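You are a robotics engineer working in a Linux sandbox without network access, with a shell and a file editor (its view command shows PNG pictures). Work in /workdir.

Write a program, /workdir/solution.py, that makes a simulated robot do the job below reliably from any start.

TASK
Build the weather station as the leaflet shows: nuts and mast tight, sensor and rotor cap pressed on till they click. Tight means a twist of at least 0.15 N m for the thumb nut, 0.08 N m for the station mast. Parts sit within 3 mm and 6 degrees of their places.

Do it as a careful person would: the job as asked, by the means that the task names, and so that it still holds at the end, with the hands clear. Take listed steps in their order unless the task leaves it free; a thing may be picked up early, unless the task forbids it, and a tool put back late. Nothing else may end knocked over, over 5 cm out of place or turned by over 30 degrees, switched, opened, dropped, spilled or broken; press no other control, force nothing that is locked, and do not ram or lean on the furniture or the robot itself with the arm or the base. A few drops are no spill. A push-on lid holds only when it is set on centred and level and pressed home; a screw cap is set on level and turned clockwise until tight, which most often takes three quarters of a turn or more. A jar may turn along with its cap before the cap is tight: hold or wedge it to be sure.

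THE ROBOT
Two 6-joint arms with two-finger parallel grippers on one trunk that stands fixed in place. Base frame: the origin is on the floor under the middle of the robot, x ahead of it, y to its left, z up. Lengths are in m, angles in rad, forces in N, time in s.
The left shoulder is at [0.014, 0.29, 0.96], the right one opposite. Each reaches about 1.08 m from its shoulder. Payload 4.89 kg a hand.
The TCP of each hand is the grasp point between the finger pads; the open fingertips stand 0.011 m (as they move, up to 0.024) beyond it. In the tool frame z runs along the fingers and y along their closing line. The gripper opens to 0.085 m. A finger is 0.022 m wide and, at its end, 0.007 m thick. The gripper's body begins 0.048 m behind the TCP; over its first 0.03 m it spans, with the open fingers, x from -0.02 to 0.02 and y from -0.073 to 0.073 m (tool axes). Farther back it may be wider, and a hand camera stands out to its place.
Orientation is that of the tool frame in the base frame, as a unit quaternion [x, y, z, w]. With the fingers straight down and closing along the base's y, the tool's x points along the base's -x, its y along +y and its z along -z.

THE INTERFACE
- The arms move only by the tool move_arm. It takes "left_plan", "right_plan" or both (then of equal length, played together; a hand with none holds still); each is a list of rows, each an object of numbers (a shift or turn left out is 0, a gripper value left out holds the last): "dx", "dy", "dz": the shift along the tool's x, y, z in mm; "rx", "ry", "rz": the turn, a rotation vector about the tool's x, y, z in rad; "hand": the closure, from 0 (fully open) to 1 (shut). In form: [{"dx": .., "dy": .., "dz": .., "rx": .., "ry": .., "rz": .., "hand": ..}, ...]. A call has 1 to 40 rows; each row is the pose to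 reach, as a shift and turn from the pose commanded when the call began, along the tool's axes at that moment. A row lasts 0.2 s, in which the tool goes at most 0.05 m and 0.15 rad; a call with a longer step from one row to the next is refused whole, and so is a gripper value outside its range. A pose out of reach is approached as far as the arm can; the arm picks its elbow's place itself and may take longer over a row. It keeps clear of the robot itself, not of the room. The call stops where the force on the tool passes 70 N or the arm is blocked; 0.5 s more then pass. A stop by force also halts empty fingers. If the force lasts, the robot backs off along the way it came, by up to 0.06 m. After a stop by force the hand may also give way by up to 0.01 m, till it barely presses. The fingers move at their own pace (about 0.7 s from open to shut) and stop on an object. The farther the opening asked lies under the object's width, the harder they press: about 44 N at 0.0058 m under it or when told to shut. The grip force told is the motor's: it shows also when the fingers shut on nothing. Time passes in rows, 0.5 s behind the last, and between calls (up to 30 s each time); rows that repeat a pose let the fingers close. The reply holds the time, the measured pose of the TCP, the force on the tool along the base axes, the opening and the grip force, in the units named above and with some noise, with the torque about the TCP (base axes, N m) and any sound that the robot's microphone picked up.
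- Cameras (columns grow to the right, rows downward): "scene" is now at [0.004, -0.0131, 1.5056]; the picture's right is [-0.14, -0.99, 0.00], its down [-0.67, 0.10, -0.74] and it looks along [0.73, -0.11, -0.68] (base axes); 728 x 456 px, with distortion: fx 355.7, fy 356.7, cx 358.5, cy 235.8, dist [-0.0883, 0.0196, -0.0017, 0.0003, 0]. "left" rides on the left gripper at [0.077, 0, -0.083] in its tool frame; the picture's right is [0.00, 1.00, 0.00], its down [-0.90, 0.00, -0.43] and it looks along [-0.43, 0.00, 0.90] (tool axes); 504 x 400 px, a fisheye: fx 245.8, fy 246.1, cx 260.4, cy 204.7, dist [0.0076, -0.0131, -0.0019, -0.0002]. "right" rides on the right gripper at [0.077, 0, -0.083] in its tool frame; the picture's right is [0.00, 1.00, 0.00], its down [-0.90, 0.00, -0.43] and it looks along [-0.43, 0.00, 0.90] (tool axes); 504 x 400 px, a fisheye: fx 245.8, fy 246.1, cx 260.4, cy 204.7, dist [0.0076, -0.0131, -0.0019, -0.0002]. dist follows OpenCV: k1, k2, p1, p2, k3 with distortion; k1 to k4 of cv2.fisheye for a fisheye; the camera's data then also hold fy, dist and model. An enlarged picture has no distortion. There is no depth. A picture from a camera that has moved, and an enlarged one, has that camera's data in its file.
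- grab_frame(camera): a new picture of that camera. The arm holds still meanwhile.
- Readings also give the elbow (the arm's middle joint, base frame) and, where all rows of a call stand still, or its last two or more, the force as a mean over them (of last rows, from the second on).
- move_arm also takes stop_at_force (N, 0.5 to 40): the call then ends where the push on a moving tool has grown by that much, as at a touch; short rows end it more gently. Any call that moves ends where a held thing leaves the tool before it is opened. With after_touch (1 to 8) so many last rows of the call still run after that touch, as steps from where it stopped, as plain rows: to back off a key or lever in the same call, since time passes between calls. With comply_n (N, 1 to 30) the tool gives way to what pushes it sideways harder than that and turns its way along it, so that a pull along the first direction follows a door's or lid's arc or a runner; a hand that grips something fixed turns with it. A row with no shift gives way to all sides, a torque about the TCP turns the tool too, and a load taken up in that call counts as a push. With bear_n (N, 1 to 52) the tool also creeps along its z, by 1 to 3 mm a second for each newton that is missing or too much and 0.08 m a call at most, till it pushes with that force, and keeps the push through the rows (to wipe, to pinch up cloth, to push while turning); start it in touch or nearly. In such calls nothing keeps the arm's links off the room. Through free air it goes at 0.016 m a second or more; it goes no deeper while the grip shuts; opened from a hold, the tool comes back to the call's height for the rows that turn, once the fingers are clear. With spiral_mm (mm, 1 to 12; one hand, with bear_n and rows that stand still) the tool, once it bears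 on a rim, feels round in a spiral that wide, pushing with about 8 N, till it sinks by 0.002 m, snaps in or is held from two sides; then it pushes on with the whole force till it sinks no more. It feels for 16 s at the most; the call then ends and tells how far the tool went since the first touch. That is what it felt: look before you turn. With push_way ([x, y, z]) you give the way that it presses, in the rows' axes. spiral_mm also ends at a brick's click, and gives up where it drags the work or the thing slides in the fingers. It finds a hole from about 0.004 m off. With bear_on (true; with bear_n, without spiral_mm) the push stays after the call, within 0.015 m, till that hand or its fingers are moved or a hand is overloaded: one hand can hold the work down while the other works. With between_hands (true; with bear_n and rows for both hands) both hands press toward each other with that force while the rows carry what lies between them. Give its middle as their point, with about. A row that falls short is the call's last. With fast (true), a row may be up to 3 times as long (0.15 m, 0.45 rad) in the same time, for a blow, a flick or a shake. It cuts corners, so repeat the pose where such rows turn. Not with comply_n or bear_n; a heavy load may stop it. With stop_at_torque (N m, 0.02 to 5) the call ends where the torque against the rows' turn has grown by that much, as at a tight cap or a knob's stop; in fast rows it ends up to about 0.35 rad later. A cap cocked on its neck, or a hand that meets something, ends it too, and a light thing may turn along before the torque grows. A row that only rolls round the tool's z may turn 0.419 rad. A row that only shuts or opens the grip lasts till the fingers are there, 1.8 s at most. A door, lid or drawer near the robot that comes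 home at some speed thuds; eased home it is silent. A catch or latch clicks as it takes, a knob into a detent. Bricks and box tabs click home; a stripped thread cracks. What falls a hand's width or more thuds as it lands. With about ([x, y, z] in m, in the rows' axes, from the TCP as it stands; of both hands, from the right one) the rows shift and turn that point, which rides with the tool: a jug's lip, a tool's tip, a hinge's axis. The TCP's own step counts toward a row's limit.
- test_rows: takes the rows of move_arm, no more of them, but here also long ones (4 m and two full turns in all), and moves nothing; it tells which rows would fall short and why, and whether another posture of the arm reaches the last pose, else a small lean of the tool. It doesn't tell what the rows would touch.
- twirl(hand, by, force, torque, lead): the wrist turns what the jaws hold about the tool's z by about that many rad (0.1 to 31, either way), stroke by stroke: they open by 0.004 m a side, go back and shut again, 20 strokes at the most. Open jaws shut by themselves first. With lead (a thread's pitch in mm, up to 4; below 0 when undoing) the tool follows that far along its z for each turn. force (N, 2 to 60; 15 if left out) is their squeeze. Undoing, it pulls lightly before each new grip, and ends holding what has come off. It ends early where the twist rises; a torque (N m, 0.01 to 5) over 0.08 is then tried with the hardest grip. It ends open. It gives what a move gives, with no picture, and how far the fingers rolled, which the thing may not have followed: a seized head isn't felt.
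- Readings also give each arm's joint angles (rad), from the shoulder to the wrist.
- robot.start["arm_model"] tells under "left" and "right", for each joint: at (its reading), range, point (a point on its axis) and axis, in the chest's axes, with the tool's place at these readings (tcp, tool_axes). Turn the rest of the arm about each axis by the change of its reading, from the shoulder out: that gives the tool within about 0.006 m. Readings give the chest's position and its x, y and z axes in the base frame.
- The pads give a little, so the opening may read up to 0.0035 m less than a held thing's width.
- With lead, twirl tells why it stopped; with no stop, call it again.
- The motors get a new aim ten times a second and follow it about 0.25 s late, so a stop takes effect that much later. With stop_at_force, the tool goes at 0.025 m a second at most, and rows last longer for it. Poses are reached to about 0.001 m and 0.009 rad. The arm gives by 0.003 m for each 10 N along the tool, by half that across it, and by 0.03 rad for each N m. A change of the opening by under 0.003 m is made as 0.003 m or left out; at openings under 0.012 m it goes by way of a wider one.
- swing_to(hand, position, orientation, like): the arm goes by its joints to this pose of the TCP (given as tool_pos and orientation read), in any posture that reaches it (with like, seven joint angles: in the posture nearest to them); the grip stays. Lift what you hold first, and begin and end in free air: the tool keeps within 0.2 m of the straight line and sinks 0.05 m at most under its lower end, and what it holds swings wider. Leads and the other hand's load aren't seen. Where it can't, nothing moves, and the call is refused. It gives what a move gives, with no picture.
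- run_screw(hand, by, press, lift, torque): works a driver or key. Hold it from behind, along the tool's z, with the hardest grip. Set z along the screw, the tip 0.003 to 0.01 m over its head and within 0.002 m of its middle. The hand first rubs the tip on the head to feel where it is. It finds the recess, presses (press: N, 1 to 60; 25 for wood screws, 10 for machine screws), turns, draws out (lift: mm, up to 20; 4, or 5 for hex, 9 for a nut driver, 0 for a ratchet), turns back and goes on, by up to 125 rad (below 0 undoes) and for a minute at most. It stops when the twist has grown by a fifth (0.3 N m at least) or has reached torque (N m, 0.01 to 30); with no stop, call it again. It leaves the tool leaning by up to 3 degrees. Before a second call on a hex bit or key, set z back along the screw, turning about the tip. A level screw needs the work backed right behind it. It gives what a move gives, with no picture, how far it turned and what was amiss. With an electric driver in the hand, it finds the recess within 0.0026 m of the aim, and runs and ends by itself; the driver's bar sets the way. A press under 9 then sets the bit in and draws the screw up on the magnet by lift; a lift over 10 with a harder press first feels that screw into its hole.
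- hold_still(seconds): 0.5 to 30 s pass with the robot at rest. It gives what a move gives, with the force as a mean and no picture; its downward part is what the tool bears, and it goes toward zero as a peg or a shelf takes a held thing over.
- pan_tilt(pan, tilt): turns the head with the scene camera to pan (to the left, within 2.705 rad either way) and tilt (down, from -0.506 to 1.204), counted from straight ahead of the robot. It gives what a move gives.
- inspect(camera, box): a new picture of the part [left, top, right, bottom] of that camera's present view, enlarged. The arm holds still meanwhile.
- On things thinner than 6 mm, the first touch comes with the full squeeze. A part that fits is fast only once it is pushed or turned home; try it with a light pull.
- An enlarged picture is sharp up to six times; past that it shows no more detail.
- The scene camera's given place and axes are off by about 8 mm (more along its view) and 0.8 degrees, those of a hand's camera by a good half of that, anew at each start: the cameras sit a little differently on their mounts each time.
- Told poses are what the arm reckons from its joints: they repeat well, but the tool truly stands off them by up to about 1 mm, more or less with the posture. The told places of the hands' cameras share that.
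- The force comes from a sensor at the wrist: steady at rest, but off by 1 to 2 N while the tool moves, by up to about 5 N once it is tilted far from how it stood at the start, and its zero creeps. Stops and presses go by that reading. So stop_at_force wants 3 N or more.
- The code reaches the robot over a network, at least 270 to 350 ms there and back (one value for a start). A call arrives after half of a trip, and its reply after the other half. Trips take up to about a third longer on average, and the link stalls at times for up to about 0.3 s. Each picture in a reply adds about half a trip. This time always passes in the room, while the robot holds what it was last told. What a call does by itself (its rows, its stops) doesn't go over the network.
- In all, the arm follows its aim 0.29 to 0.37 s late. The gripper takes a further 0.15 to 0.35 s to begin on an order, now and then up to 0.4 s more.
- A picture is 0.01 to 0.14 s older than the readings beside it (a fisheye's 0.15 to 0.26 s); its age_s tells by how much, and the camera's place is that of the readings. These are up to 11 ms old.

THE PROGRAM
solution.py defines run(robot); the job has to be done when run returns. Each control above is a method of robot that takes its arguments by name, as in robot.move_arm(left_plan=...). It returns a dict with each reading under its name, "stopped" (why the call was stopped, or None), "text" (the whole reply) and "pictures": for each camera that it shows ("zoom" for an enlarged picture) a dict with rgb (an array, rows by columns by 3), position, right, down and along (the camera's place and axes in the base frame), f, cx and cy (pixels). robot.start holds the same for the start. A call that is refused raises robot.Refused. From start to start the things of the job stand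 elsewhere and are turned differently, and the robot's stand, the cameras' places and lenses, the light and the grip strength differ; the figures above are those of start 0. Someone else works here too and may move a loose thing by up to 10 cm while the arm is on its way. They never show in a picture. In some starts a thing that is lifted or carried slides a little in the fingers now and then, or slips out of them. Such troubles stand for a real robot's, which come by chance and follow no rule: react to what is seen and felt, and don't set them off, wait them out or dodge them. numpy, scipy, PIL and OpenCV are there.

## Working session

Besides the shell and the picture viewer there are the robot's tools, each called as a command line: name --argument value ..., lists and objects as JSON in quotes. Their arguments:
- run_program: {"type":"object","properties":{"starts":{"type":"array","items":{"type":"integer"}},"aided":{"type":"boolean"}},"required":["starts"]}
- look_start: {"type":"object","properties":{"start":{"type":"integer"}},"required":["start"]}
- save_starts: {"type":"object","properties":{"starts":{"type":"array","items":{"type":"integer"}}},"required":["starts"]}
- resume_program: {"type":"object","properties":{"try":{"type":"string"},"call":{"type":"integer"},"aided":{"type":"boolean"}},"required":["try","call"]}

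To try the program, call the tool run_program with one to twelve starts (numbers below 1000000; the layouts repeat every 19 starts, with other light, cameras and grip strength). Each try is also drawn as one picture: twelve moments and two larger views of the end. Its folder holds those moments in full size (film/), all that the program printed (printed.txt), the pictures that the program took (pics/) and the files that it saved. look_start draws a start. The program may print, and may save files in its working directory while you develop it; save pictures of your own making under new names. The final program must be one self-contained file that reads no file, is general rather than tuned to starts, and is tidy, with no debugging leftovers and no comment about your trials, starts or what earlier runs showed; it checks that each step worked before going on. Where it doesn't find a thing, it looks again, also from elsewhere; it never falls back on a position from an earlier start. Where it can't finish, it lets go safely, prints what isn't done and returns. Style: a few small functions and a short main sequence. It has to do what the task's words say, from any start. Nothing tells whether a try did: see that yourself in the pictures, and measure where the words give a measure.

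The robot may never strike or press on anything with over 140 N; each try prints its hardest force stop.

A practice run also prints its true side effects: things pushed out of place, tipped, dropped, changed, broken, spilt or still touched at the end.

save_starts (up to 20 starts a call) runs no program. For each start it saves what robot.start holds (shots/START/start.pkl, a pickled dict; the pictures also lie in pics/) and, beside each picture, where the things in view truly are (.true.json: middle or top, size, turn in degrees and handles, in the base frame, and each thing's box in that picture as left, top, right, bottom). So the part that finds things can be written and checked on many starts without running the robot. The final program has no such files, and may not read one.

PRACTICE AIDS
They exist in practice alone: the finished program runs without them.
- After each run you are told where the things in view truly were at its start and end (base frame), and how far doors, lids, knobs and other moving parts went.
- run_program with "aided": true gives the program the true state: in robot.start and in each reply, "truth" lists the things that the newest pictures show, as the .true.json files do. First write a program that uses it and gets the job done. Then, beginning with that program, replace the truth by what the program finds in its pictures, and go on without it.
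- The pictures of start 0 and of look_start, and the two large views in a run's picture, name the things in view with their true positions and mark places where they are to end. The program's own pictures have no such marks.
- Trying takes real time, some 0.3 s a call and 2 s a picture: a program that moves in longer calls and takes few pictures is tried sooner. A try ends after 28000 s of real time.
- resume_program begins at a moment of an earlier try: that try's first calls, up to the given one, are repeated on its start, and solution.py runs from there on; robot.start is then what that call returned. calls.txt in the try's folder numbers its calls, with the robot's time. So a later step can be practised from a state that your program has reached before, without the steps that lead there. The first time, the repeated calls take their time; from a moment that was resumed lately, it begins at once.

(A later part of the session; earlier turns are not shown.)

```bash
cd /workdir && ls && wc -l src/* && cat src/a_*.py src/b_*.py
```

```text
calib0.py
col.py
core0.py
data.py
eng.py
exp.py
explib.py
g.py
lib.py
models.py
mont.py
orth2.py
ortho.py
pics
runs
sf2.py
shapefit.py
shots
solution.py
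src
start0
t1.py
t10.py
t11.py
t12.py
t2.py
t3.py
t4.py
t5.py
t6.py
t7.py
t8.py
t9.py
tmp
   70 src/a_geometry.py
  172 src/b_shapes.py
  244 src/c_vision.py
  304 src/d_find.py
  253 src/e_arm.py
  157 src/f_plan.py
  223 src/g_hands.py
  263 src/h_job.py
 1686 total
"""Builds the weather station with two arms, guided by the hand cameras and by touch.

Lengths are in mm, angles in rad; a pose is a 4x4 matrix. Every thing is a model of convex
solids, which serves to find it in pictures and to keep the hands clear of it.
"""
import collections
import contextlib
import functools
import itertools

import cv2
import numpy as np
from numpy import pi
from numpy.linalg import inv, norm
from scipy.spatial import ConvexHull
from scipy.spatial.transform import Rotation

# ---------------------------------------------------------------- geometry

AHEAD, LEFT, UP = np.eye(3)
TABLE = 740.


def unit(v):
    return v / (norm(v, axis=-1, keepdims=True) + 1e-12)


def pose(shift=(0, 0, 0), turn=(0, 0, 0)):
    """A pose, or an array of poses, from shifts and rotation vectors."""
    shift, turn = np.broadcast_arrays(np.asarray(shift, float), np.asarray(turn, float))
    T = np.zeros(shift.shape[:-1] + (4, 4))
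    R = Rotation.from_rotvec(turn.reshape(-1, 3).copy()).as_matrix()
    T[..., :3, :3], T[..., :3, 3], T[..., 3, 3] = R.reshape(shift.shape + (3,)), shift, 1
    return T


def spin(angle):
    return pose(turn=np.multiply.outer(angle, UP))


def lifted(T, height):
    return pose(np.multiply.outer(height, UP)) @ T


def turn_of(T):
    return Rotation.from_matrix(T[..., :3, :3].copy()).as_rotvec()


def lean_of(T):
    """How far a tool is from pointing straight down."""
    return np.arccos(-T[..., 2, 2].clip(-1, 1))


def carried(T, points):
    return points @ np.swapaxes(T[..., :3, :3], -1, -2) + T[..., None, :3, 3]


def point(T, p):
    return T[..., :3, :3] @ np.asarray(p, float) + T[..., :3, 3]


def down(place=(0, 0, 0), yaw=0., tilt=0.):
    """The tool pointing down; a tilt about the closing line leans it to its camera's side."""
    return pose(place) @ spin(yaw) @ pose(turn=np.multiply.outer(pi - tilt, LEFT))


def between(A, B, shares):
    """Poses at these shares of the straight way from A to B."""
    D = inv(A) @ B
    return A @ pose(np.outer(shares, D[:3, 3]), np.outer(shares, turn_of(D)))


# ---------------------------------------------------------------- the things' models

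def ring(r, z, x=0., y=0., n=24):
    a = (np.arange(n) + .5) * 2 * pi / n
    return np.c_[x + r * np.cos(a), y + r * np.sin(a), np.full(n, z)]


def lathe(*profile, **place):
    return np.vstack([ring(r, z, **place) for r, z in profile])


def rod(r, bottom, top, x=0., y=0.):
    return lathe((r, bottom), (r, top), x=x, y=y, n=12)


def dome(r, height, z):
    return [(r * np.cos(a), z + height * np.sin(a)) for a in np.linspace(0, 1.4, 6)]


def box(xs, ys, zs):
    return np.array(list(itertools.product(xs, ys, zs)), float)


def slab(length, width, r, z):
    corners = ring(r, z, n=16)
    return corners + np.sign(corners) * [length / 2 - r, width / 2 - r, 0]


def bore(r, bottom, top, **place):
    """Both rims of a hole that goes through."""
    return [ring(r, top, n=16, **place), ring(r, bottom, n=16, **place)[::-1]]


class Shape:
    """Convex solids, each with its colour, and lines on their faces such as the rims of holes."""

    def __init__(self, solids, lines=(), step=1.5):
        self.colours, self.solids = zip(*solids)
        self.lines = lines
        self.corners = np.vstack(self.solids)
        self.middle = (self.corners.min(0) + self.corners.max(0)) / 2
        self.radius = norm(self.corners - self.middle, axis=1).max()
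        self.planes, edges = [], []
        for V in self.solids:
            hull = ConvexHull(V)
            N = hull.equations[:, :3]
            self.planes.append(np.unique(hull.equations.round(4), axis=0))
            edges += [(V[face[j - 1]], V[face[j - 2]], N[f], N[g])
                      for f, face in enumerate(hull.simplices)
                      for j, g in enumerate(hull.neighbors[f]) if g > f and N[f] @ N[g] < .9999]
        for L in lines:
            normal = unit(np.cross(L[1] - L[0], L[2] - L[1]))
            edges += [(a, b, normal, 0 * normal) for a, b in zip(L, np.roll(L, 1, 0))]
        A, B, N1, N2 = map(np.array, zip(*edges))
        length = norm(B - A, axis=1)
        count = np.ceil(length / step).astype(int)
        i = np.repeat(np.arange(len(count)), count)
        share = np.concatenate([(np.arange(n) + .5) / n for n in count])
        self.points = A[i] + (B - A)[i] * share[:, None]
        self.spans, self.faces = ((B - A) / count[:, None])[i], (N1[i], N2[i])
        self.sharp = (N1 * N2).sum(1)[i] < .8

    def entry(self, eye, points):
        """At what share of the way from the eye to each point a solid is met; inf for none."""
        first = np.full(len(points), np.inf)
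        for Q in self.planes:
            start = Q[:, :3] @ eye + Q[:, 3] + .05
            rate = (points - eye) @ Q[:, :3].T + 1e-9
            enter = np.where(rate < 0, -start / rate, 0).max(1)
            leave = np.where(rate > 0, -start / rate, np.inf).min(1)
            first = np.where(enter < leave, np.minimum(first, enter), first)
        return first

    def distance(self, points):
        return np.min([(points @ Q[:, :3].T + Q[:, 3]).max(1) for Q in self.planes], 0)

    def outline(self, eye):
        """Which of the edge points show from the eye."""
        one, two = (((eye - self.points) * N).sum(1) > 0 for N in self.faces)
        i = np.flatnonzero((one != two) | (one & self.sharp))
        return i[self.entry(eye, self.points[i]) > 1]


def tube(side, top, r, height, hole):
    profile = (r - .7, 0), (r, .7), (r, height - .7), (r - .7, height)
    return Shape([(side, lathe(*profile[:3])), (top, lathe(*profile[2:]))], bore(hole, 0, height))


def plate(colour, solids=(), lines=()):
    shell = np.vstack([slab(119.3, 53.9, 9, 0), slab(119.3, 53.9, 9, 8.5), slab(108, 43, 3, 14)])
    holes = [ring(3.2, 14, x, n=16) for x in (-ROD_X, ROD_X)]
    return Shape([(colour, shell), *solids], [*holes, *lines], 2.5)


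def board(length, width, peg_top, pegs, blocks=(), lines=()):
    solids = [box((-length / 2, length / 2), (-width / 2, width / 2), (0, 8)), *blocks,
              *[rod(2.4, 8, peg_top, x, y) for x, y in pegs]]
    return Shape([('wood', V) for V in solids], lines, 3)


def cup_shape():
    """The origin is on the peg under the block; x runs to the bowl, which opens toward y."""
    def bowl(P):
        return P[:, [1, 2, 0]] * [1, -1, 1] + [43, 1.7, 4]
    solids = [box((-2.8, 2.8), (-2.8, 2.8), (-13, 0)), box((-4, 11), (-5.5, 5.5), (0, 8)),
              box((11, 27.7), (-1.6, 1.6), (0, 8)), bowl(lathe(*dome(16, 16, 0)))]
    return Shape([('yellow', V) for V in solids], [bowl(ring(14.2, 0))])


def vane_shape():
    def level(P):
        return P[:, [2, 0, 1]] + [0, 0, 9]
    fin = np.array([(x, y, z) for y in (-1.1, 1.1) for x, z in
                    ((-32.6, 7), (-32.6, 11), (-61, 28), (-77.5, 28), (-77.5, 1.7), (-61, 1.7))])
    return Shape([('orange', fin), ('orange', level(rod(3.2, -36, 30))),
                  ('orange', lathe((9.9, 0), (9.9, 17.5))),
                  ('steel', level(lathe((5.4, 30), (1, 49.5), n=12)))], bore(3, 0, 17.5))


ROD_X, SOCKET_X = 37.6, 13.4
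THIRDS = spin(np.arange(3) * 2 * pi / 3)
SHAPES = dict(
    foot=Shape([('green', box((-80, 80), (-60, 60), (0, 14))), ('green', lathe((20, 14), (20, 47))),
                ('white', box((-54, 54), (-21.15, 21.15), (47, 50))), ('steel', rod(2.7, 50, 58)),
                *[('steel', rod(2.8, 50, 125, x)) for x in (-ROD_X, ROD_X)]], step=3),
    sensor=Shape([('red', lathe((7, 0), (8, 1), (8, 11), (7, 12))),
                  ('red', lathe((7, 12), (8, 13), (8, 21.5), (6.5, 23))),
                  ('wood', lathe((6.45, 23), (6.45, 33), (5.4, 34)))], [ring(3.2, 0)[::-1]]),
    spacer=tube('dim', 'grey', 7.5, 16, 3.35),
    louvre=plate('white', lines=[ring(11.5, 14)]),
    roof=plate('blue', solids=[('steel', rod(3.1, 14, 26))]),
    nut=Shape([('yellow', rod(7, 0, 4)), ('yellow', lathe((13, 4), (13, 13.2), (12.2, 14)))],
              bore(3.4, 0, 14)),
    mast=Shape([('steel', lathe((10, 0), (10, 50.5))), ('sky', lathe((10, 50.5), (9, 51.5))),
                ('steel', rod(2.8, 51.5, 120)), ('sky', rod(2.5, 120, 121))], step=2),
    vane=vane_shape(),
    collar=tube('yellow', 'yellow', 8.9, 18, 3.25),
    hub=Shape([('grey', lathe((24.8, 0), (24.8, 15.6), n=48))],
              [*bore(3.2, 0, 15.6), *carried(THIRDS, ring(4.3, 15.6, SOCKET_X, n=4))]),
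    cup=cup_shape(),
    cap=Shape([('grey', lathe((12.8, 0), *dome(12.8, 9, 9)))], [ring(3.2, 0)[::-1]]),
    peg_board=board(160, 136, 16, itertools.product((-54, 0, 54), (-48, 0, 48))),
    rotor_board=board(170, 260, 22, [(60, 35), (3, -108), (-11, -45), (-59, -106)],
                      [box((-26.5, 8), (-2, 124.5), (8, 23.5))],
                      [ring(4.3, 23.5, -3, y, n=4) for y in (10, 60, 110)]),
    leaflet=Shape([('white', np.array([(x, y, z) for y in (-210, 210)
                                       for x, z in ((-85, 0), (85, 0), (69, 300))]))], step=8),
    finger=Shape([('grey', np.vstack([box((-11.5, 11.5), (-.3, 8), (.5,)),
                                      box((-11.5, 11.5), (-.3, 14), (-12, -40))])),
                  ('grey', np.vstack([box((-20, 20), (1, 20), (-34,)),
                                      box((-20, 20), (-4, 45), (-65, -100))]))], step=20),
    palm=Shape([('grey', box((-20, 20), (-45, 45), (-48, -100))), ('grey', rod(39, -200, -85)),
                ('grey', box((-58, 105), (-22, 22), (-80, -120))), ('grey', rod(60, -300, -195))],
               step=50),
)

# The ways in which a thing can lie, and how many turns about its axis leave it the same.
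UPRIGHT, FLIPPED, LYING = np.eye(4), pose(turn=(pi, 0, 0)), pose(turn=(0, pi / 2, 0))
ROLLED = pose(turn=(pi / 2, 0, 0))
RESTS = dict(
    sensor=[UPRIGHT, LYING, FLIPPED], spacer=[UPRIGHT, LYING], louvre=[UPRIGHT, FLIPPED],
    roof=[UPRIGHT, FLIPPED], nut=[UPRIGHT, LYING, FLIPPED], mast=[UPRIGHT, LYING],
    vane=[UPRIGHT, ROLLED, inv(ROLLED)], collar=[UPRIGHT, LYING], hub=[UPRIGHT, LYING, FLIPPED],
    cup=[pose(turn=(0, -.17, 0)) @ ROLLED, pose(turn=(0, .08, 0)) @ inv(ROLLED)],
    cap=[UPRIGHT, LYING, FLIPPED], foot=[UPRIGHT], peg_board=[UPRIGHT], rotor_board=[UPRIGHT],
    leaflet=[UPRIGHT])
ROUND = 24
TURNS = dict(sensor=ROUND, spacer=ROUND, nut=ROUND, mast=ROUND, collar=ROUND, cap=ROUND, hub=3,
             louvre=2, roof=2, foot=2, peg_board=2, leaflet=1, rotor_board=1, vane=1, cup=1)
FIXTURES = 'leaflet', 'rotor_board', 'peg_board'
```

```bash
cd /workdir && cat src/c_*.py
```

```text
# ---------------------------------------------------------------- seeing

# Logarithms of red/green, blue/green and green, each against the table top's colour.
COLOURS = dict(
    table=[(.03, .04, -.1), (-.01, .1, -.26)], wood=[(-.03, -.15, .48), (-.05, -.21, -.03)],
    grass=[(-.27, -.5, -.23)], green=[(-.42, .08, .03), (-.31, .02, -.35)], blue=[(-.47, .38, .34)],
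    white=[(-.21, .17, .81), (-.14, .06, .87)], red=[(.58, .01, -.29)],
    grey=[(-.22, .24, -.15), (-.2, .23, -.64), (-.14, .18, -1.22)],
    yellow=[(.03, -.55, .24), (.15, -1, -.4)], orange=[(.38, -.32, .19), (.6, -.78, -.41)])
MOUNT_SPREAD = np.array([3, 3, 8, .008, .008, .008])


class Thing:
    def __init__(self, kind, T):
        self.kind, self.shape, self.T = kind, SHAPES[kind], T

    @property
    def middle(self):
        return point(self.T, self.shape.middle)

    @property
    def corners(self):
        return carried(self.T, self.shape.corners)

    def distance(self, points):
        return self.shape.distance(carried(inv(self.T), points))

    def entry(self, eye, points):
        back = inv(self.T)
        return self.shape.entry(point(back, eye), carried(back, points))


class Camera:
    """What is learnt of a hand's camera: how it truly sits, and how it renders the table."""

    def __init__(self):
        self.error, self.table = np.eye(4), None


class View:
    """A picture. Near things are those that the hands had before the camera when it was taken."""

    def __init__(self, picture, camera, near=()):
        self.camera, self.near, self.told = camera, list(near), np.eye(4)
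        self.told[:3] = np.array([picture[k] for k in ('right', 'down', 'along', 'position')]).T
        self.told[:3, 3] *= 1000
        self.f, self.centre = picture['f'], np.array([picture['cx'], picture['cy']])
        self.rgb = cv2.GaussianBlur(picture['rgb'].astype(np.float32), (0, 0), 1)
        self.size, self.soft = np.array(self.rgb.shape[1::-1]), np.sqrt(self.rgb + 8)
        if camera.table is None:
            camera.table = np.median(self.rgb[100:-100, 100:-100], (0, 1))

    @property
    def C(self):
        return self.told @ self.camera.error

    @property
    def eye(self):
        return self.C[:3, 3]

    def project(self, points):
        C = self.C
        local = (points - C[:3, 3]) @ C[:3, :3]
        return self.centre + self.f * local[..., :2] / np.maximum(local[..., 2:], 5)

    def ray(self, pixel):
        return unit(self.C[:3, :3] @ np.r_[(pixel - self.centre) / self.f, 1])

    def scale(self, place):
        """Pixels to the mm there."""
        return self.f / norm(place - self.eye)

    def holds(self, pixels, border=4):
        return ((pixels >= border) & (pixels < self.size - border)).all(-1)

    def colours(self):
        """For each colour a picture: 1 where it surely is, -1 where it surely is not."""
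        log = np.log((self.rgb + 4) / (self.camera.table + 4)).transpose(2, 0, 1)
        a, b, light = log[0] - log[1], log[2] - log[1], log[1]
        far = np.sqrt([np.min([(a - A) ** 2 + (b - B) ** 2 + .06 * (light - L) ** 2
                               for A, B, L in samples], 0) for samples in COLOURS.values()])
        best, second = np.partition(far, 1, axis=0)[:2]
        lead = np.clip((np.where(far == best, second, best) - far) / .07, -1, 1)
        found = dict(zip(COLOURS, lead))
        found['sky'] = np.max([found[c] for c in ('white', 'grey', 'blue')], 0)
        found['steel'], found['dim'] = np.maximum(found['white'], -.1), np.maximum(found['grey'], -.3)
        return found

    def edge_field(self):
        """The picture's edges as vectors, each turned by twice its normal's angle."""
        slope = cv2.Sobel(self.soft, -1, 1, 0) + 1j * cv2.Sobel(self.soft, -1, 0, 1)
        square = (slope ** 2).sum(2) / 16
        return np.dstack([square.real, square.imag]) / (abs(square) + .1)[..., None]

    def paint(self, thing, corner=(0, 0), size=None):
        """A picture of the thing: its solids' numbers, counted from 1."""
        labels = np.zeros((self.size if size is None else size)[::-1], np.uint8)
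        solids = [carried(thing.T, V) for V in thing.shape.solids]
        for k in np.argsort([V[:, 2].max() for V in solids]):
            hull = cv2.convexHull(np.int32((self.project(solids[k]) - corner) * 8))
            cv2.fillConvexPoly(labels, hull, int(k) + 1, shift=3)
        return labels

    def edges(self, thing, others):
        """The thing's edge points that show, with the piece of edge that each stands for."""
        eye = self.eye
        i = thing.shape.outline(point(inv(thing.T), eye))
        i = i[self.holds(self.project(carried(thing.T, thing.shape.points[i])))]
        way = unit(thing.middle - eye)
        for other in [o for o in self.near + others if o is not thing]:
            if norm(np.cross(other.middle - eye, way)) < other.shape.radius + thing.shape.radius:
                i = i[other.entry(eye, carried(thing.T, thing.shape.points[i])) > .995]
        return thing.shape.points[i], thing.shape.spans[i]


def traced(view, T, points, spans):
    """Edge points in the picture: their pixels, the edge's direction there and its length."""
    pixels = view.project(carried(T, points))
    along = view.project(carried(T, points + spans)) - pixels
    return pixels, unit(along), norm(along, axis=-1)


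def nearest_edges(view, pixels, along, reach):
    """Across each model edge: how far off the picture's edge lies, and how clear it is."""
    across = along[:, ::-1] * [1, -1]
    steps = np.arange(-reach - 2, reach + 3.)
    profile = 0
    for side in (-1.2, 0, 1.2):
        at = np.float32((pixels + side * along)[:, None] + across[:, None] * steps[:, None])
        profile += cv2.remap(view.soft, at, None, cv2.INTER_LINEAR, borderMode=cv2.BORDER_REPLICATE)
    slope = norm(profile[:, 2:] - profile[:, :-2], axis=2) / 3
    before, mid, after = slope[:, :-2], slope[:, 1:-1], slope[:, 2:]
    merit = np.sqrt(np.minimum(mid, 1)) * np.exp(-(steps[2:-2] / reach) ** 2)
    merit *= (mid >= before) & (mid >= after) & (mid > .12)
    best = np.arange(len(mid)), merit.argmax(1)
    a, b, c = before[best], mid[best], after[best]
    offset = steps[2:-2][best[1]] + np.clip(.5 * (a - c) / (a - 2 * b + c - 1e-9), -.5, .5)
    return offset, np.clip(b / .5, 0, 1) * (merit[best] > 0)


def edge_terms(view, thing, guide, edges, reach):
    """For least squares: each edge point's miss, its weight, its place, and how a shift moves it.

    The picture's edges are sought near those of the guide.
    """
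    pixels, along, length = traced(view, guide.T, *edges)
    miss, clear = nearest_edges(view, pixels, along, reach)
    weight = clear * length / (1 + (miss * 3 / reach) ** 2) * 60 / (length.sum() + 100)
    C, X, across = view.C, carried(thing.T, edges[0]), along[:, ::-1] * [1, -1]
    miss += ((pixels - view.project(X)) * across).sum(1)
    pull = np.c_[across * view.f, -(across * (pixels - view.centre)).sum(1)] @ C[:3, :3].T
    return miss, weight, X, pull / ((X - C[:3, 3]) @ C[:3, 2])[:, None]


def twist_rows(frame, X, pull):
    return np.c_[pull @ frame[:3, :3], np.cross(X - frame[:3, 3], pull) @ frame[:3, :3]]


def twisted(frame, twist):
    return frame @ pose(twist[..., :3], twist[..., 3:]) @ inv(frame)


def agreement(thing, views, others):
    """The share of the thing's edges that the pictures bear out, and those edges' length."""
    found, total = 0, 1e-6
    for view in views:
        pixels, along, length = traced(view, thing.T, *view.edges(thing, others))
        if len(pixels):
            miss, clear = nearest_edges(view, pixels, along, 3)
            scale = view.scale(thing.middle)
            found += length @ (clear * np.exp(-(miss / (1 + .15 * scale)) ** 2)) / scale
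            total += length.sum() / scale
    return found / total, total / len(views)


def fit(thing, views, others, spread, frame=None, reaches=(5, 4, 3, 3), start=np.zeros(6),
        guides=None, camera=None):
    """Moves the thing onto the pictures' edges by a twist in the frame, and gives that twist.

    The spread tells how large a twist is to be expected. With a camera, its place on the hand is
    corrected too.
    """
    frame = pose(thing.middle) if frame is None else frame
    spread = np.r_[spread, MOUNT_SPREAD * (1 if camera else 1e-6)]
    T, twist = thing.T, np.r_[start, np.zeros(6)]
    thing.T = twisted(frame, twist[:6]) @ T
    for k, reach in enumerate(reaches):
        leads = guides if guides and k == 0 else [thing] * len(views)
        if k in (0, 1, 4):
            shown = [view.edges(lead, others) for view, lead in zip(views, leads)]
        H, g = np.diag(spread ** -2), -twist / spread ** 2
        for view, lead, edges in zip(views, leads, shown):
            if len(edges[0]):
                miss, weight, X, pull = edge_terms(view, thing, lead, edges, reach)
                J = np.c_[twist_rows(frame, X, pull), -twist_rows(view.C, X, pull)]
                H, g = H + J.T @ (weight[:, None] * J), g + J.T @ (weight * miss)
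        step = np.linalg.solve(H, g)
        twist = twist + step
        thing.T = twisted(frame, twist[:6]) @ T
        if camera:
            camera.error = camera.error @ pose(step[6:9], step[9:])
    return twist[:6]


def sweep(thing, views, others, spread, frame):
    """The twist, of many tried, that lays the thing's edges best on the pictures'."""
    chance, best = np.random.default_rng(0), np.zeros((1, 6))
    shown = [view.edges(thing, others) for view in views]
    shown = [[part[::len(part) // 120 + 1] for part in edges] for edges in shown]
    for width in (1, .5, .25, .12):
        twists = chance.choice(best, 300) + width * spread * chance.normal(size=(300, 6))
        T, score = twisted(frame, twists) @ thing.T, -.003 * norm(twists / spread, axis=1) ** 2
        for view, edges in zip(views, shown):
            if len(edges[0]):
                blur = 1 + .4 * width * spread[:3].max() * view.scale(thing.middle)
                pixels, along, length = traced(view, T, *edges)
                field = cv2.remap(cv2.GaussianBlur(view.edge_field, (0, 0), blur),
                                  np.float32(pixels), None, cv2.INTER_LINEAR) @ (1, 1j)
                match = -(field * (along @ (1, -1j)) ** 2).real * blur ** .5
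                score += (match * length).sum(1) / length.sum(1) / len(views)
        best = twists[np.argsort(-score)[:12]]
    return best[0]


def settle(thing, views, others, *spreads, frame=None):
    """Fits the thing from where it is thought to be and from the best of a sweep.

    A later, wider spread wins only where it fits clearly better. Gives the share of the thing's
    edges that the pictures bear out.
    """
    frame = pose(thing.middle) if frame is None else frame
    before, results = thing.T, []
    for rank, spread in enumerate(map(np.array, spreads)):
        thing.T = before
        for start in (np.zeros(6), sweep(thing, views, others, spread, frame)):
            thing.T = before
            twist = fit(thing, views, others, spread, frame, start=start)
            share = agreement(thing, views, others)[0]
            results.append((share - .06 * rank - .003 * norm(twist / spread) ** 2, share, thing.T))
    _, share, thing.T = max(results, key=lambda result: result[0])
    return share
```

```bash
cd /workdir && cat src/d_*.py
```

```text
# ---------------------------------------------------------------- finding things

# For each colour: the kinds that show it, with the least patch, in square mm, that each gives.
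SIGNS = dict(
    green=dict(foot=6000), blue=dict(roof=2500), white=dict(louvre=2500), orange=dict(vane=150),
    red=dict(sensor=90), yellow=dict(cup=550, nut=200, collar=100),
    grey=dict(hub=600, cap=220, spacer=70, mast=40), sky=dict(mast=40))
SIGN = {kind: colour for colour, kinds in SIGNS.items() for kind in kinds}
KIT = dict(foot=1, sensor=1, spacer=6, louvre=2, roof=1, nut=2, mast=1, vane=1, collar=1, hub=1,
           cup=3, cap=1)


def resting(kind, rest, yaw, place):
    """A thing that lies in that way, with its middle over the place on which it stands."""
    thing = Thing(kind, spin(yaw) @ rest)
    thing.T = pose(place - np.r_[thing.middle[:2], thing.corners[:, 2].min()]) @ thing.T
    return thing


def yaws(kind, rest):
    """The turns on the table that give the thing another outline."""
    if abs(rest[2, 2]) < .9:
        return np.arange(0, 2 * pi, pi / 12)
    return [0.] if TURNS[kind] > 2 else np.arange(0, 2 * pi / TURNS[kind], pi / 18)


def alike(kind, T):
    """The poses that cannot be told from this one."""
    return T @ spin(np.arange(TURNS[kind]) * 2 * pi / TURNS[kind])


def wobble(kind):
    """How much the lean of a thing on a flat top may differ from that of its model."""
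    return .04 if kind in ('cup', 'vane') else .001


def ground(view, pixel, things):
    """Where the sight through a pixel meets the table or something on it."""
    ray = view.ray(pixel)
    end = view.eye + ray * (TABLE - view.eye[2]) / min(ray[2], -.05)
    share = min([1] + [thing.entry(view.eye, end[None])[0] for thing in things])
    return view.eye + share * (end - view.eye)


def slide_to(thing, view, pixel):
    ray, middle = view.ray(pixel), thing.middle
    thing.T = pose(view.eye + ray * (middle[2] - view.eye[2]) / ray[2] - middle) @ thing.T


def colour_match(thing, view, colours, reach):
    """Slides the thing to where it covers the most of its colours. Gives that area, and its own."""
    pixels = view.project(thing.corners)
    low = np.int32(np.clip(pixels.min(0) - 1, -reach, view.size))
    size = np.int32(np.clip(pixels.max(0) + 2, 0, view.size + reach)) - low
    if size.min() < 2:
        return 0, 1
    labels, score = view.paint(thing, low, size), 0
    crop = np.float32([[1, 0, reach - low[0]], [0, 1, reach - low[1]]])
    for colour in set(thing.shape.colours):
        mask = np.float32([0] + [c == colour for c in thing.shape.colours])[labels]
        patch = cv2.warpAffine(colours[colour], crop, (size + 2 * reach).tolist(), flags=0)
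        score += cv2.matchTemplate(patch, mask, cv2.TM_CCORR)
    shift = np.array(cv2.minMaxLoc(score)[3]) - reach
    slide_to(thing, view, view.project(thing.middle) + shift)
    area = view.scale(thing.middle) ** 2
    return score.max() / area, max(np.count_nonzero(labels), 1) / area


def explain(view, colours, thing, margin=2.):
    """Takes what the thing accounts for out of the colour pictures."""
    labels = view.paint(thing)
    if not labels.any():
        return
    width = 2 * int(margin * view.scale(thing.middle) + 1.5) + 1
    holes = np.zeros_like(labels)
    for line in thing.shape.lines:
        cv2.fillConvexPoly(holes, np.int32(view.project(carried(thing.T, line))), 1)
    covered, holes = (cv2.dilate(mask, np.ones((width, width))) > 0 for mask in (labels, holes))
    for colour, picture in colours.items():
        if thing.kind in FIXTURES[1:]:
            mask = covered if colour == 'wood' else holes
        else:
            own = {*thing.shape.colours, 'steel', 'sky', 'dim'}
            mask = covered if colour in own or thing.kind not in KIT else holes
        picture[mask] = np.minimum(picture[mask], 0) * (thing.kind in FIXTURES)


def unexplained(view, things):
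    colours = view.colours()
    for thing in things + view.near:
        explain(view, colours, thing)
    return colours


def blobs(view, picture):
    """The patches of a colour, largest first: middle pixel, size, pixel count, wholly in view."""
    _, _, stats, middles = cv2.connectedComponentsWithStats(np.uint8(picture > .15))
    return [(middles[k], stats[k, 2:4].max(), stats[k, 4],
             view.holds(np.array([stats[k, :2], stats[k, :2] + stats[k, 2:4]]), 1).all())
            for k in 1 + np.argsort(-stats[1:, 4]) if stats[k, 4] > 25]


def guesses(kinds, view, colours, pixel, base, reach, count=4):
    """The likeliest ways for things of those kinds to lie at a pixel, judged by colour."""
    ranked = []
    for kind, rests in kinds.items():
        for rest in rests:
            tried = []
            for yaw in yaws(kind, rest):
                thing = resting(kind, rest, yaw, base)
                slide_to(thing, view, pixel)
                tried.append((*colour_match(thing, view, colours, reach), thing))
            tried.sort(key=lambda guess: -guess[0])
            other_way = [g for g in tried if (g[2].T[:3, :3] * tried[0][2].T[:3, :3]).sum() < 1]
            ranked += tried[:1] + other_way[:1]
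    ranked.sort(key=lambda guess: -guess[0])
    return [g for g in ranked[:count] if g[0] > .75 * ranked[0][0] > 0]


def overlap(one, other):
    """Whether a new find stands where a part is known to be."""
    if other.kind in FIXTURES[1:] or (
            norm(one.middle - other.middle) > one.shape.radius + other.shape.radius):
        return False
    cores = carried(one.T, np.array([V.mean(0) for V in one.shape.solids]))
    return other.distance(np.vstack([one.corners, cores])).min() < -4 or (
        other.distance(cores).min() < 1)


def identify(kinds, views, colours, pixel, reach, others):
    """What lies at a pixel of the first view, if anything. Its credit tells how sure that is."""
    view, ranked = views[0], []
    base = ground(view, pixel, others)
    for score, own, thing in guesses(kinds, view, colours, pixel, base, reach, 2 + 3 * len(views)):
        colour_match(thing, view, colours, 8)
        lean = wobble(thing.kind)
        if thing.kind == 'mast':
            settle(thing, views, others, (4, 4, 4, .005, .005, .05))
        fit(thing, views, others, (3, 3, .5, lean, lean, .2), reaches=(6, 4, 3, 3))
        share, length = agreement(thing, views, others)
        thing.credit = share + .5 * score / own
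        upright = thing.T[2, 2] > .9
        if thing.credit > .6 and not any(overlap(thing, other) for other in others):
            ranked.append(((share - .2) * length + 4 * np.sqrt(score) + 12 * upright, thing))
    return max(ranked, key=lambda pair: pair[0], default=(0, None))[1]


def guide(thing, view, colours, others, reach=25.):
    """The thing as this one picture alone would place it."""
    copy = Thing(thing.kind, thing.T)
    colour_match(copy, view, colours, int(reach * view.scale(copy.middle)))
    fit(copy, [view], others, (5, 5, 8, .02, .02, .05), reaches=(8, 6, 4, 3))
    return copy


class Scene:
    """The table top and the things on it; the station is the foot and what has been put on it."""

    def __init__(self):
        self.plan = View(dict(rgb=np.zeros((260, 560, 3)), right=(0, -1, 0), down=(-1, 0, 0), f=1e4,
                              along=(0, 0, -1), position=(.9, -.15, 30.74), cx=280, cy=130), Camera())
        self.fixtures, self.station, self.loose = [], [], []
        self.depths, self.site, self.last_seen = None, None, {}
        self.upset = {'sensor', 'spacer', 'collar', 'cup'}

    def things(self, but=None):
        return [t for t in self.fixtures + self.station + self.loose if t is not but]

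    def chart(self, views):
        """Finds the table top, the leaflet and the boards in pictures of all of it."""
        colours = self.flattened(views)
        top = cv2.morphologyEx(np.uint8(colours['grass'] < 0), cv2.MORPH_OPEN, np.ones((25, 25)))
        top = cv2.morphologyEx(top, cv2.MORPH_CLOSE, np.ones((15, 15)))
        self.depths = 3 * cv2.distanceTransform(np.pad(top[1:-1, 1:-1], 1), cv2.DIST_L2, 3)
        self.fixtures, self.loose = [], []
        for kind in FIXTURES:
            self.fixtures.append(self.fixture(kind, colours, views))
            colours['wood'][self.plan.paint(self.fixtures[-1]) > 0] = -1

    def flattened(self, views):
        """Colour pictures of the table as from far above, 3 mm to the pixel."""
        rows, columns = np.indices((260, 560))
        places = np.dstack([1290 - 3. * rows, 690 - 3. * columns, np.full(rows.shape, TABLE + 4)])
        colours = {c: np.full(rows.shape, unseen, np.float32)
                   for c, unseen in dict(wood=-.5, white=0, grass=1).items()}
        nearest = np.inf
        for view in views:
            pixels, seen = np.float32(view.project(places)), view.colours()
            seen.update(wood=seen['wood'] + .5, white=seen['white'].clip(0) - seen['table'].clip(0))
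            distance = np.where(view.holds(pixels), norm(places - view.eye, axis=2), np.inf)
            better, nearest = distance < nearest, np.minimum(distance, nearest)
            for c in colours:
                colours[c][better] = cv2.remap(seen[c], pixels, None, cv2.INTER_LINEAR)[better]
        return colours

    def fixture(self, kind, colours, views):
        """The leaflet, which faces the robot, or one of the boards that the parts came on."""
        rough = guesses({kind: [UPRIGHT]}, self.plan, colours, self.plan.centre, TABLE * UP, 230)[0][2].T
        options = [Thing(kind, T) for T in rough @ spin(np.array([0, pi]))
                   if kind != 'leaflet' or T[0, 0] >= 0]
        if kind == 'leaflet':
            options = [Thing(kind, options[0].T @ spin(yaw)) for yaw in (-.3, -.15, 0, .15, .3)]
        for thing in options:
            fit(thing, views, self.fixtures, (9, 9, .1, 1e-4, 1e-4, .1), reaches=(16, 12, 8, 6, 4, 3))
        return max(options, key=lambda thing: agreement(thing, views, self.fixtures)[0])

    def inland(self, places):
        """How far places lie inside the table's edge."""
        pixels = np.int32(self.plan.project(places).clip(0, self.plan.size - 1))
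        return self.depths[pixels[..., 1], pixels[..., 0]]

    def sought(self, colour):
        """The kinds that a patch of that colour may be, with the ways in which they may lie."""
        known = {thing.kind for thing in self.things()} & {'foot', 'mast'}
        return {kind: RESTS[kind] if kind in self.upset else [UPRIGHT]
                for kind in SIGNS[colour] if kind not in known}

    def forget(self, view):
        """Drops the loose things that should show in the picture and don't."""
        colours = view.colours()
        for thing in [t for t in self.loose if view.holds(view.project(t.corners)).all()]:
            copy, others = Thing(thing.kind, thing.T), self.things(but=thing)
            if len(view.edges(copy, others)[0]) > .6 * len(view.edges(copy, [])[0]):
                score, own = colour_match(copy, view, colours, int(4 * view.scale(copy.middle)))
                if score < .15 * own and agreement(thing, [view], others)[0] < .3:
                    self.loose.remove(thing)

    def discover(self, view, signs=SIGNS):
        """Adds the things that show in the picture and are not yet known."""
        colours = unexplained(view, self.things())
        for colour in signs:
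            tried = []
            while self.sought(colour) and (
                    new := [b for b in blobs(view, colours[colour]) if b[1:3] not in tried]):
                pixel, size, count, whole = new[0]
                tried.append((size, count))
                base = ground(view, pixel, self.things())
                scale = view.scale(base)
                kinds = {kind: rests for kind, rests in self.sought(colour).items()
                         if count > SIGNS[colour][kind] * scale ** 2
                         and size < 7 * SHAPES[kind].radius * scale}
                if whole and self.inland(base) > 0 and (thing := identify(
                        kinds, [view], colours, pixel, int(size * .4) + 6, self.things())):
                    if view.holds(view.project(thing.middle), 20):
                        self.loose.append(thing)
                    explain(view, colours, thing)

    def locate(self, thing, views):
        """Tells from two close views, the first from above, what the thing is and how it lies."""
        self.loose.remove(thing)
        others, top = self.things(), views[0]
        thing = identify(self.sought(SIGN[thing.kind]), views, unexplained(top, others),
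                         top.project(thing.middle), int(10 * top.scale(thing.middle)), others)
        if thing:
            lean = wobble(thing.kind)
            thing.credit = .5 + settle(thing, views, others, (2, 2, 3, lean, lean, .03),
                                       (3, 3, 4, .12, .12, .08))
            if thing.kind == 'hub':
                find_sockets(thing, views, others)
            if TURNS[thing.kind] == ROUND:
                thing.T = thing.T @ spin(np.arctan2(thing.T[2, 1], thing.T[2, 0]))
            self.loose.append(thing)
        return thing

    def move_station(self, host, before):
        """What was put on after the host goes along with it."""
        for rider in self.station[self.station.index(host) + 1:]:
            rider.T = host.T @ inv(before) @ rider.T

    def sight(self, host, views):
        """Finds anew where a part of the station is. Gives how well the pictures bear that out."""
        before, cups = host.T, [thing for thing in self.station if thing.kind == 'cup']
        if host.kind == 'hub':
            find_sockets(host, views, [thing for thing in self.station if thing not in cups])
            places = [inv(before) @ cup.T for cup in cups]
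            host.T = max(host.T @ THIRDS, key=lambda T: sum(
                agreement(Thing('cup', T @ place), views, [])[0] for place in places))
            self.move_station(host, before)
            before = host.T
        share = settle(host, views, self.station, (1.5, 1.5, 1, .001, .001, .01))
        self.move_station(host, before)
        return share

    def refind_station(self, view):
        """Follows the station if it has been shifted."""
        foot = self.station[0]
        if agreement(foot, [view], self.station)[0] < .35:
            before, reach = foot.T, int(110 * view.scale(foot.middle))
            if found := identify({'foot': [UPRIGHT]}, [view], view.colours(),
                                 view.project(foot.middle), reach, self.fixtures):
                foot.T = max(alike('foot', found.T), key=lambda T: T[:3, 0] @ before[:3, 0])
                self.move_station(foot, before)


def find_sockets(hub, views, others):
    """Turns the hub about its axis to where its sockets show."""
    results = []
    for T in hub.T @ spin(np.linspace(-1, 1, 17)):
        hub.T = T
        fit(hub, views, others, (.5, .5, .3, .001, .001, .1), T, reaches=(6, 4, 3))
        results.append((agreement(hub, views, others)[0], hub.T))
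    hub.T = max(results, key=lambda result: result[0])[1]
```

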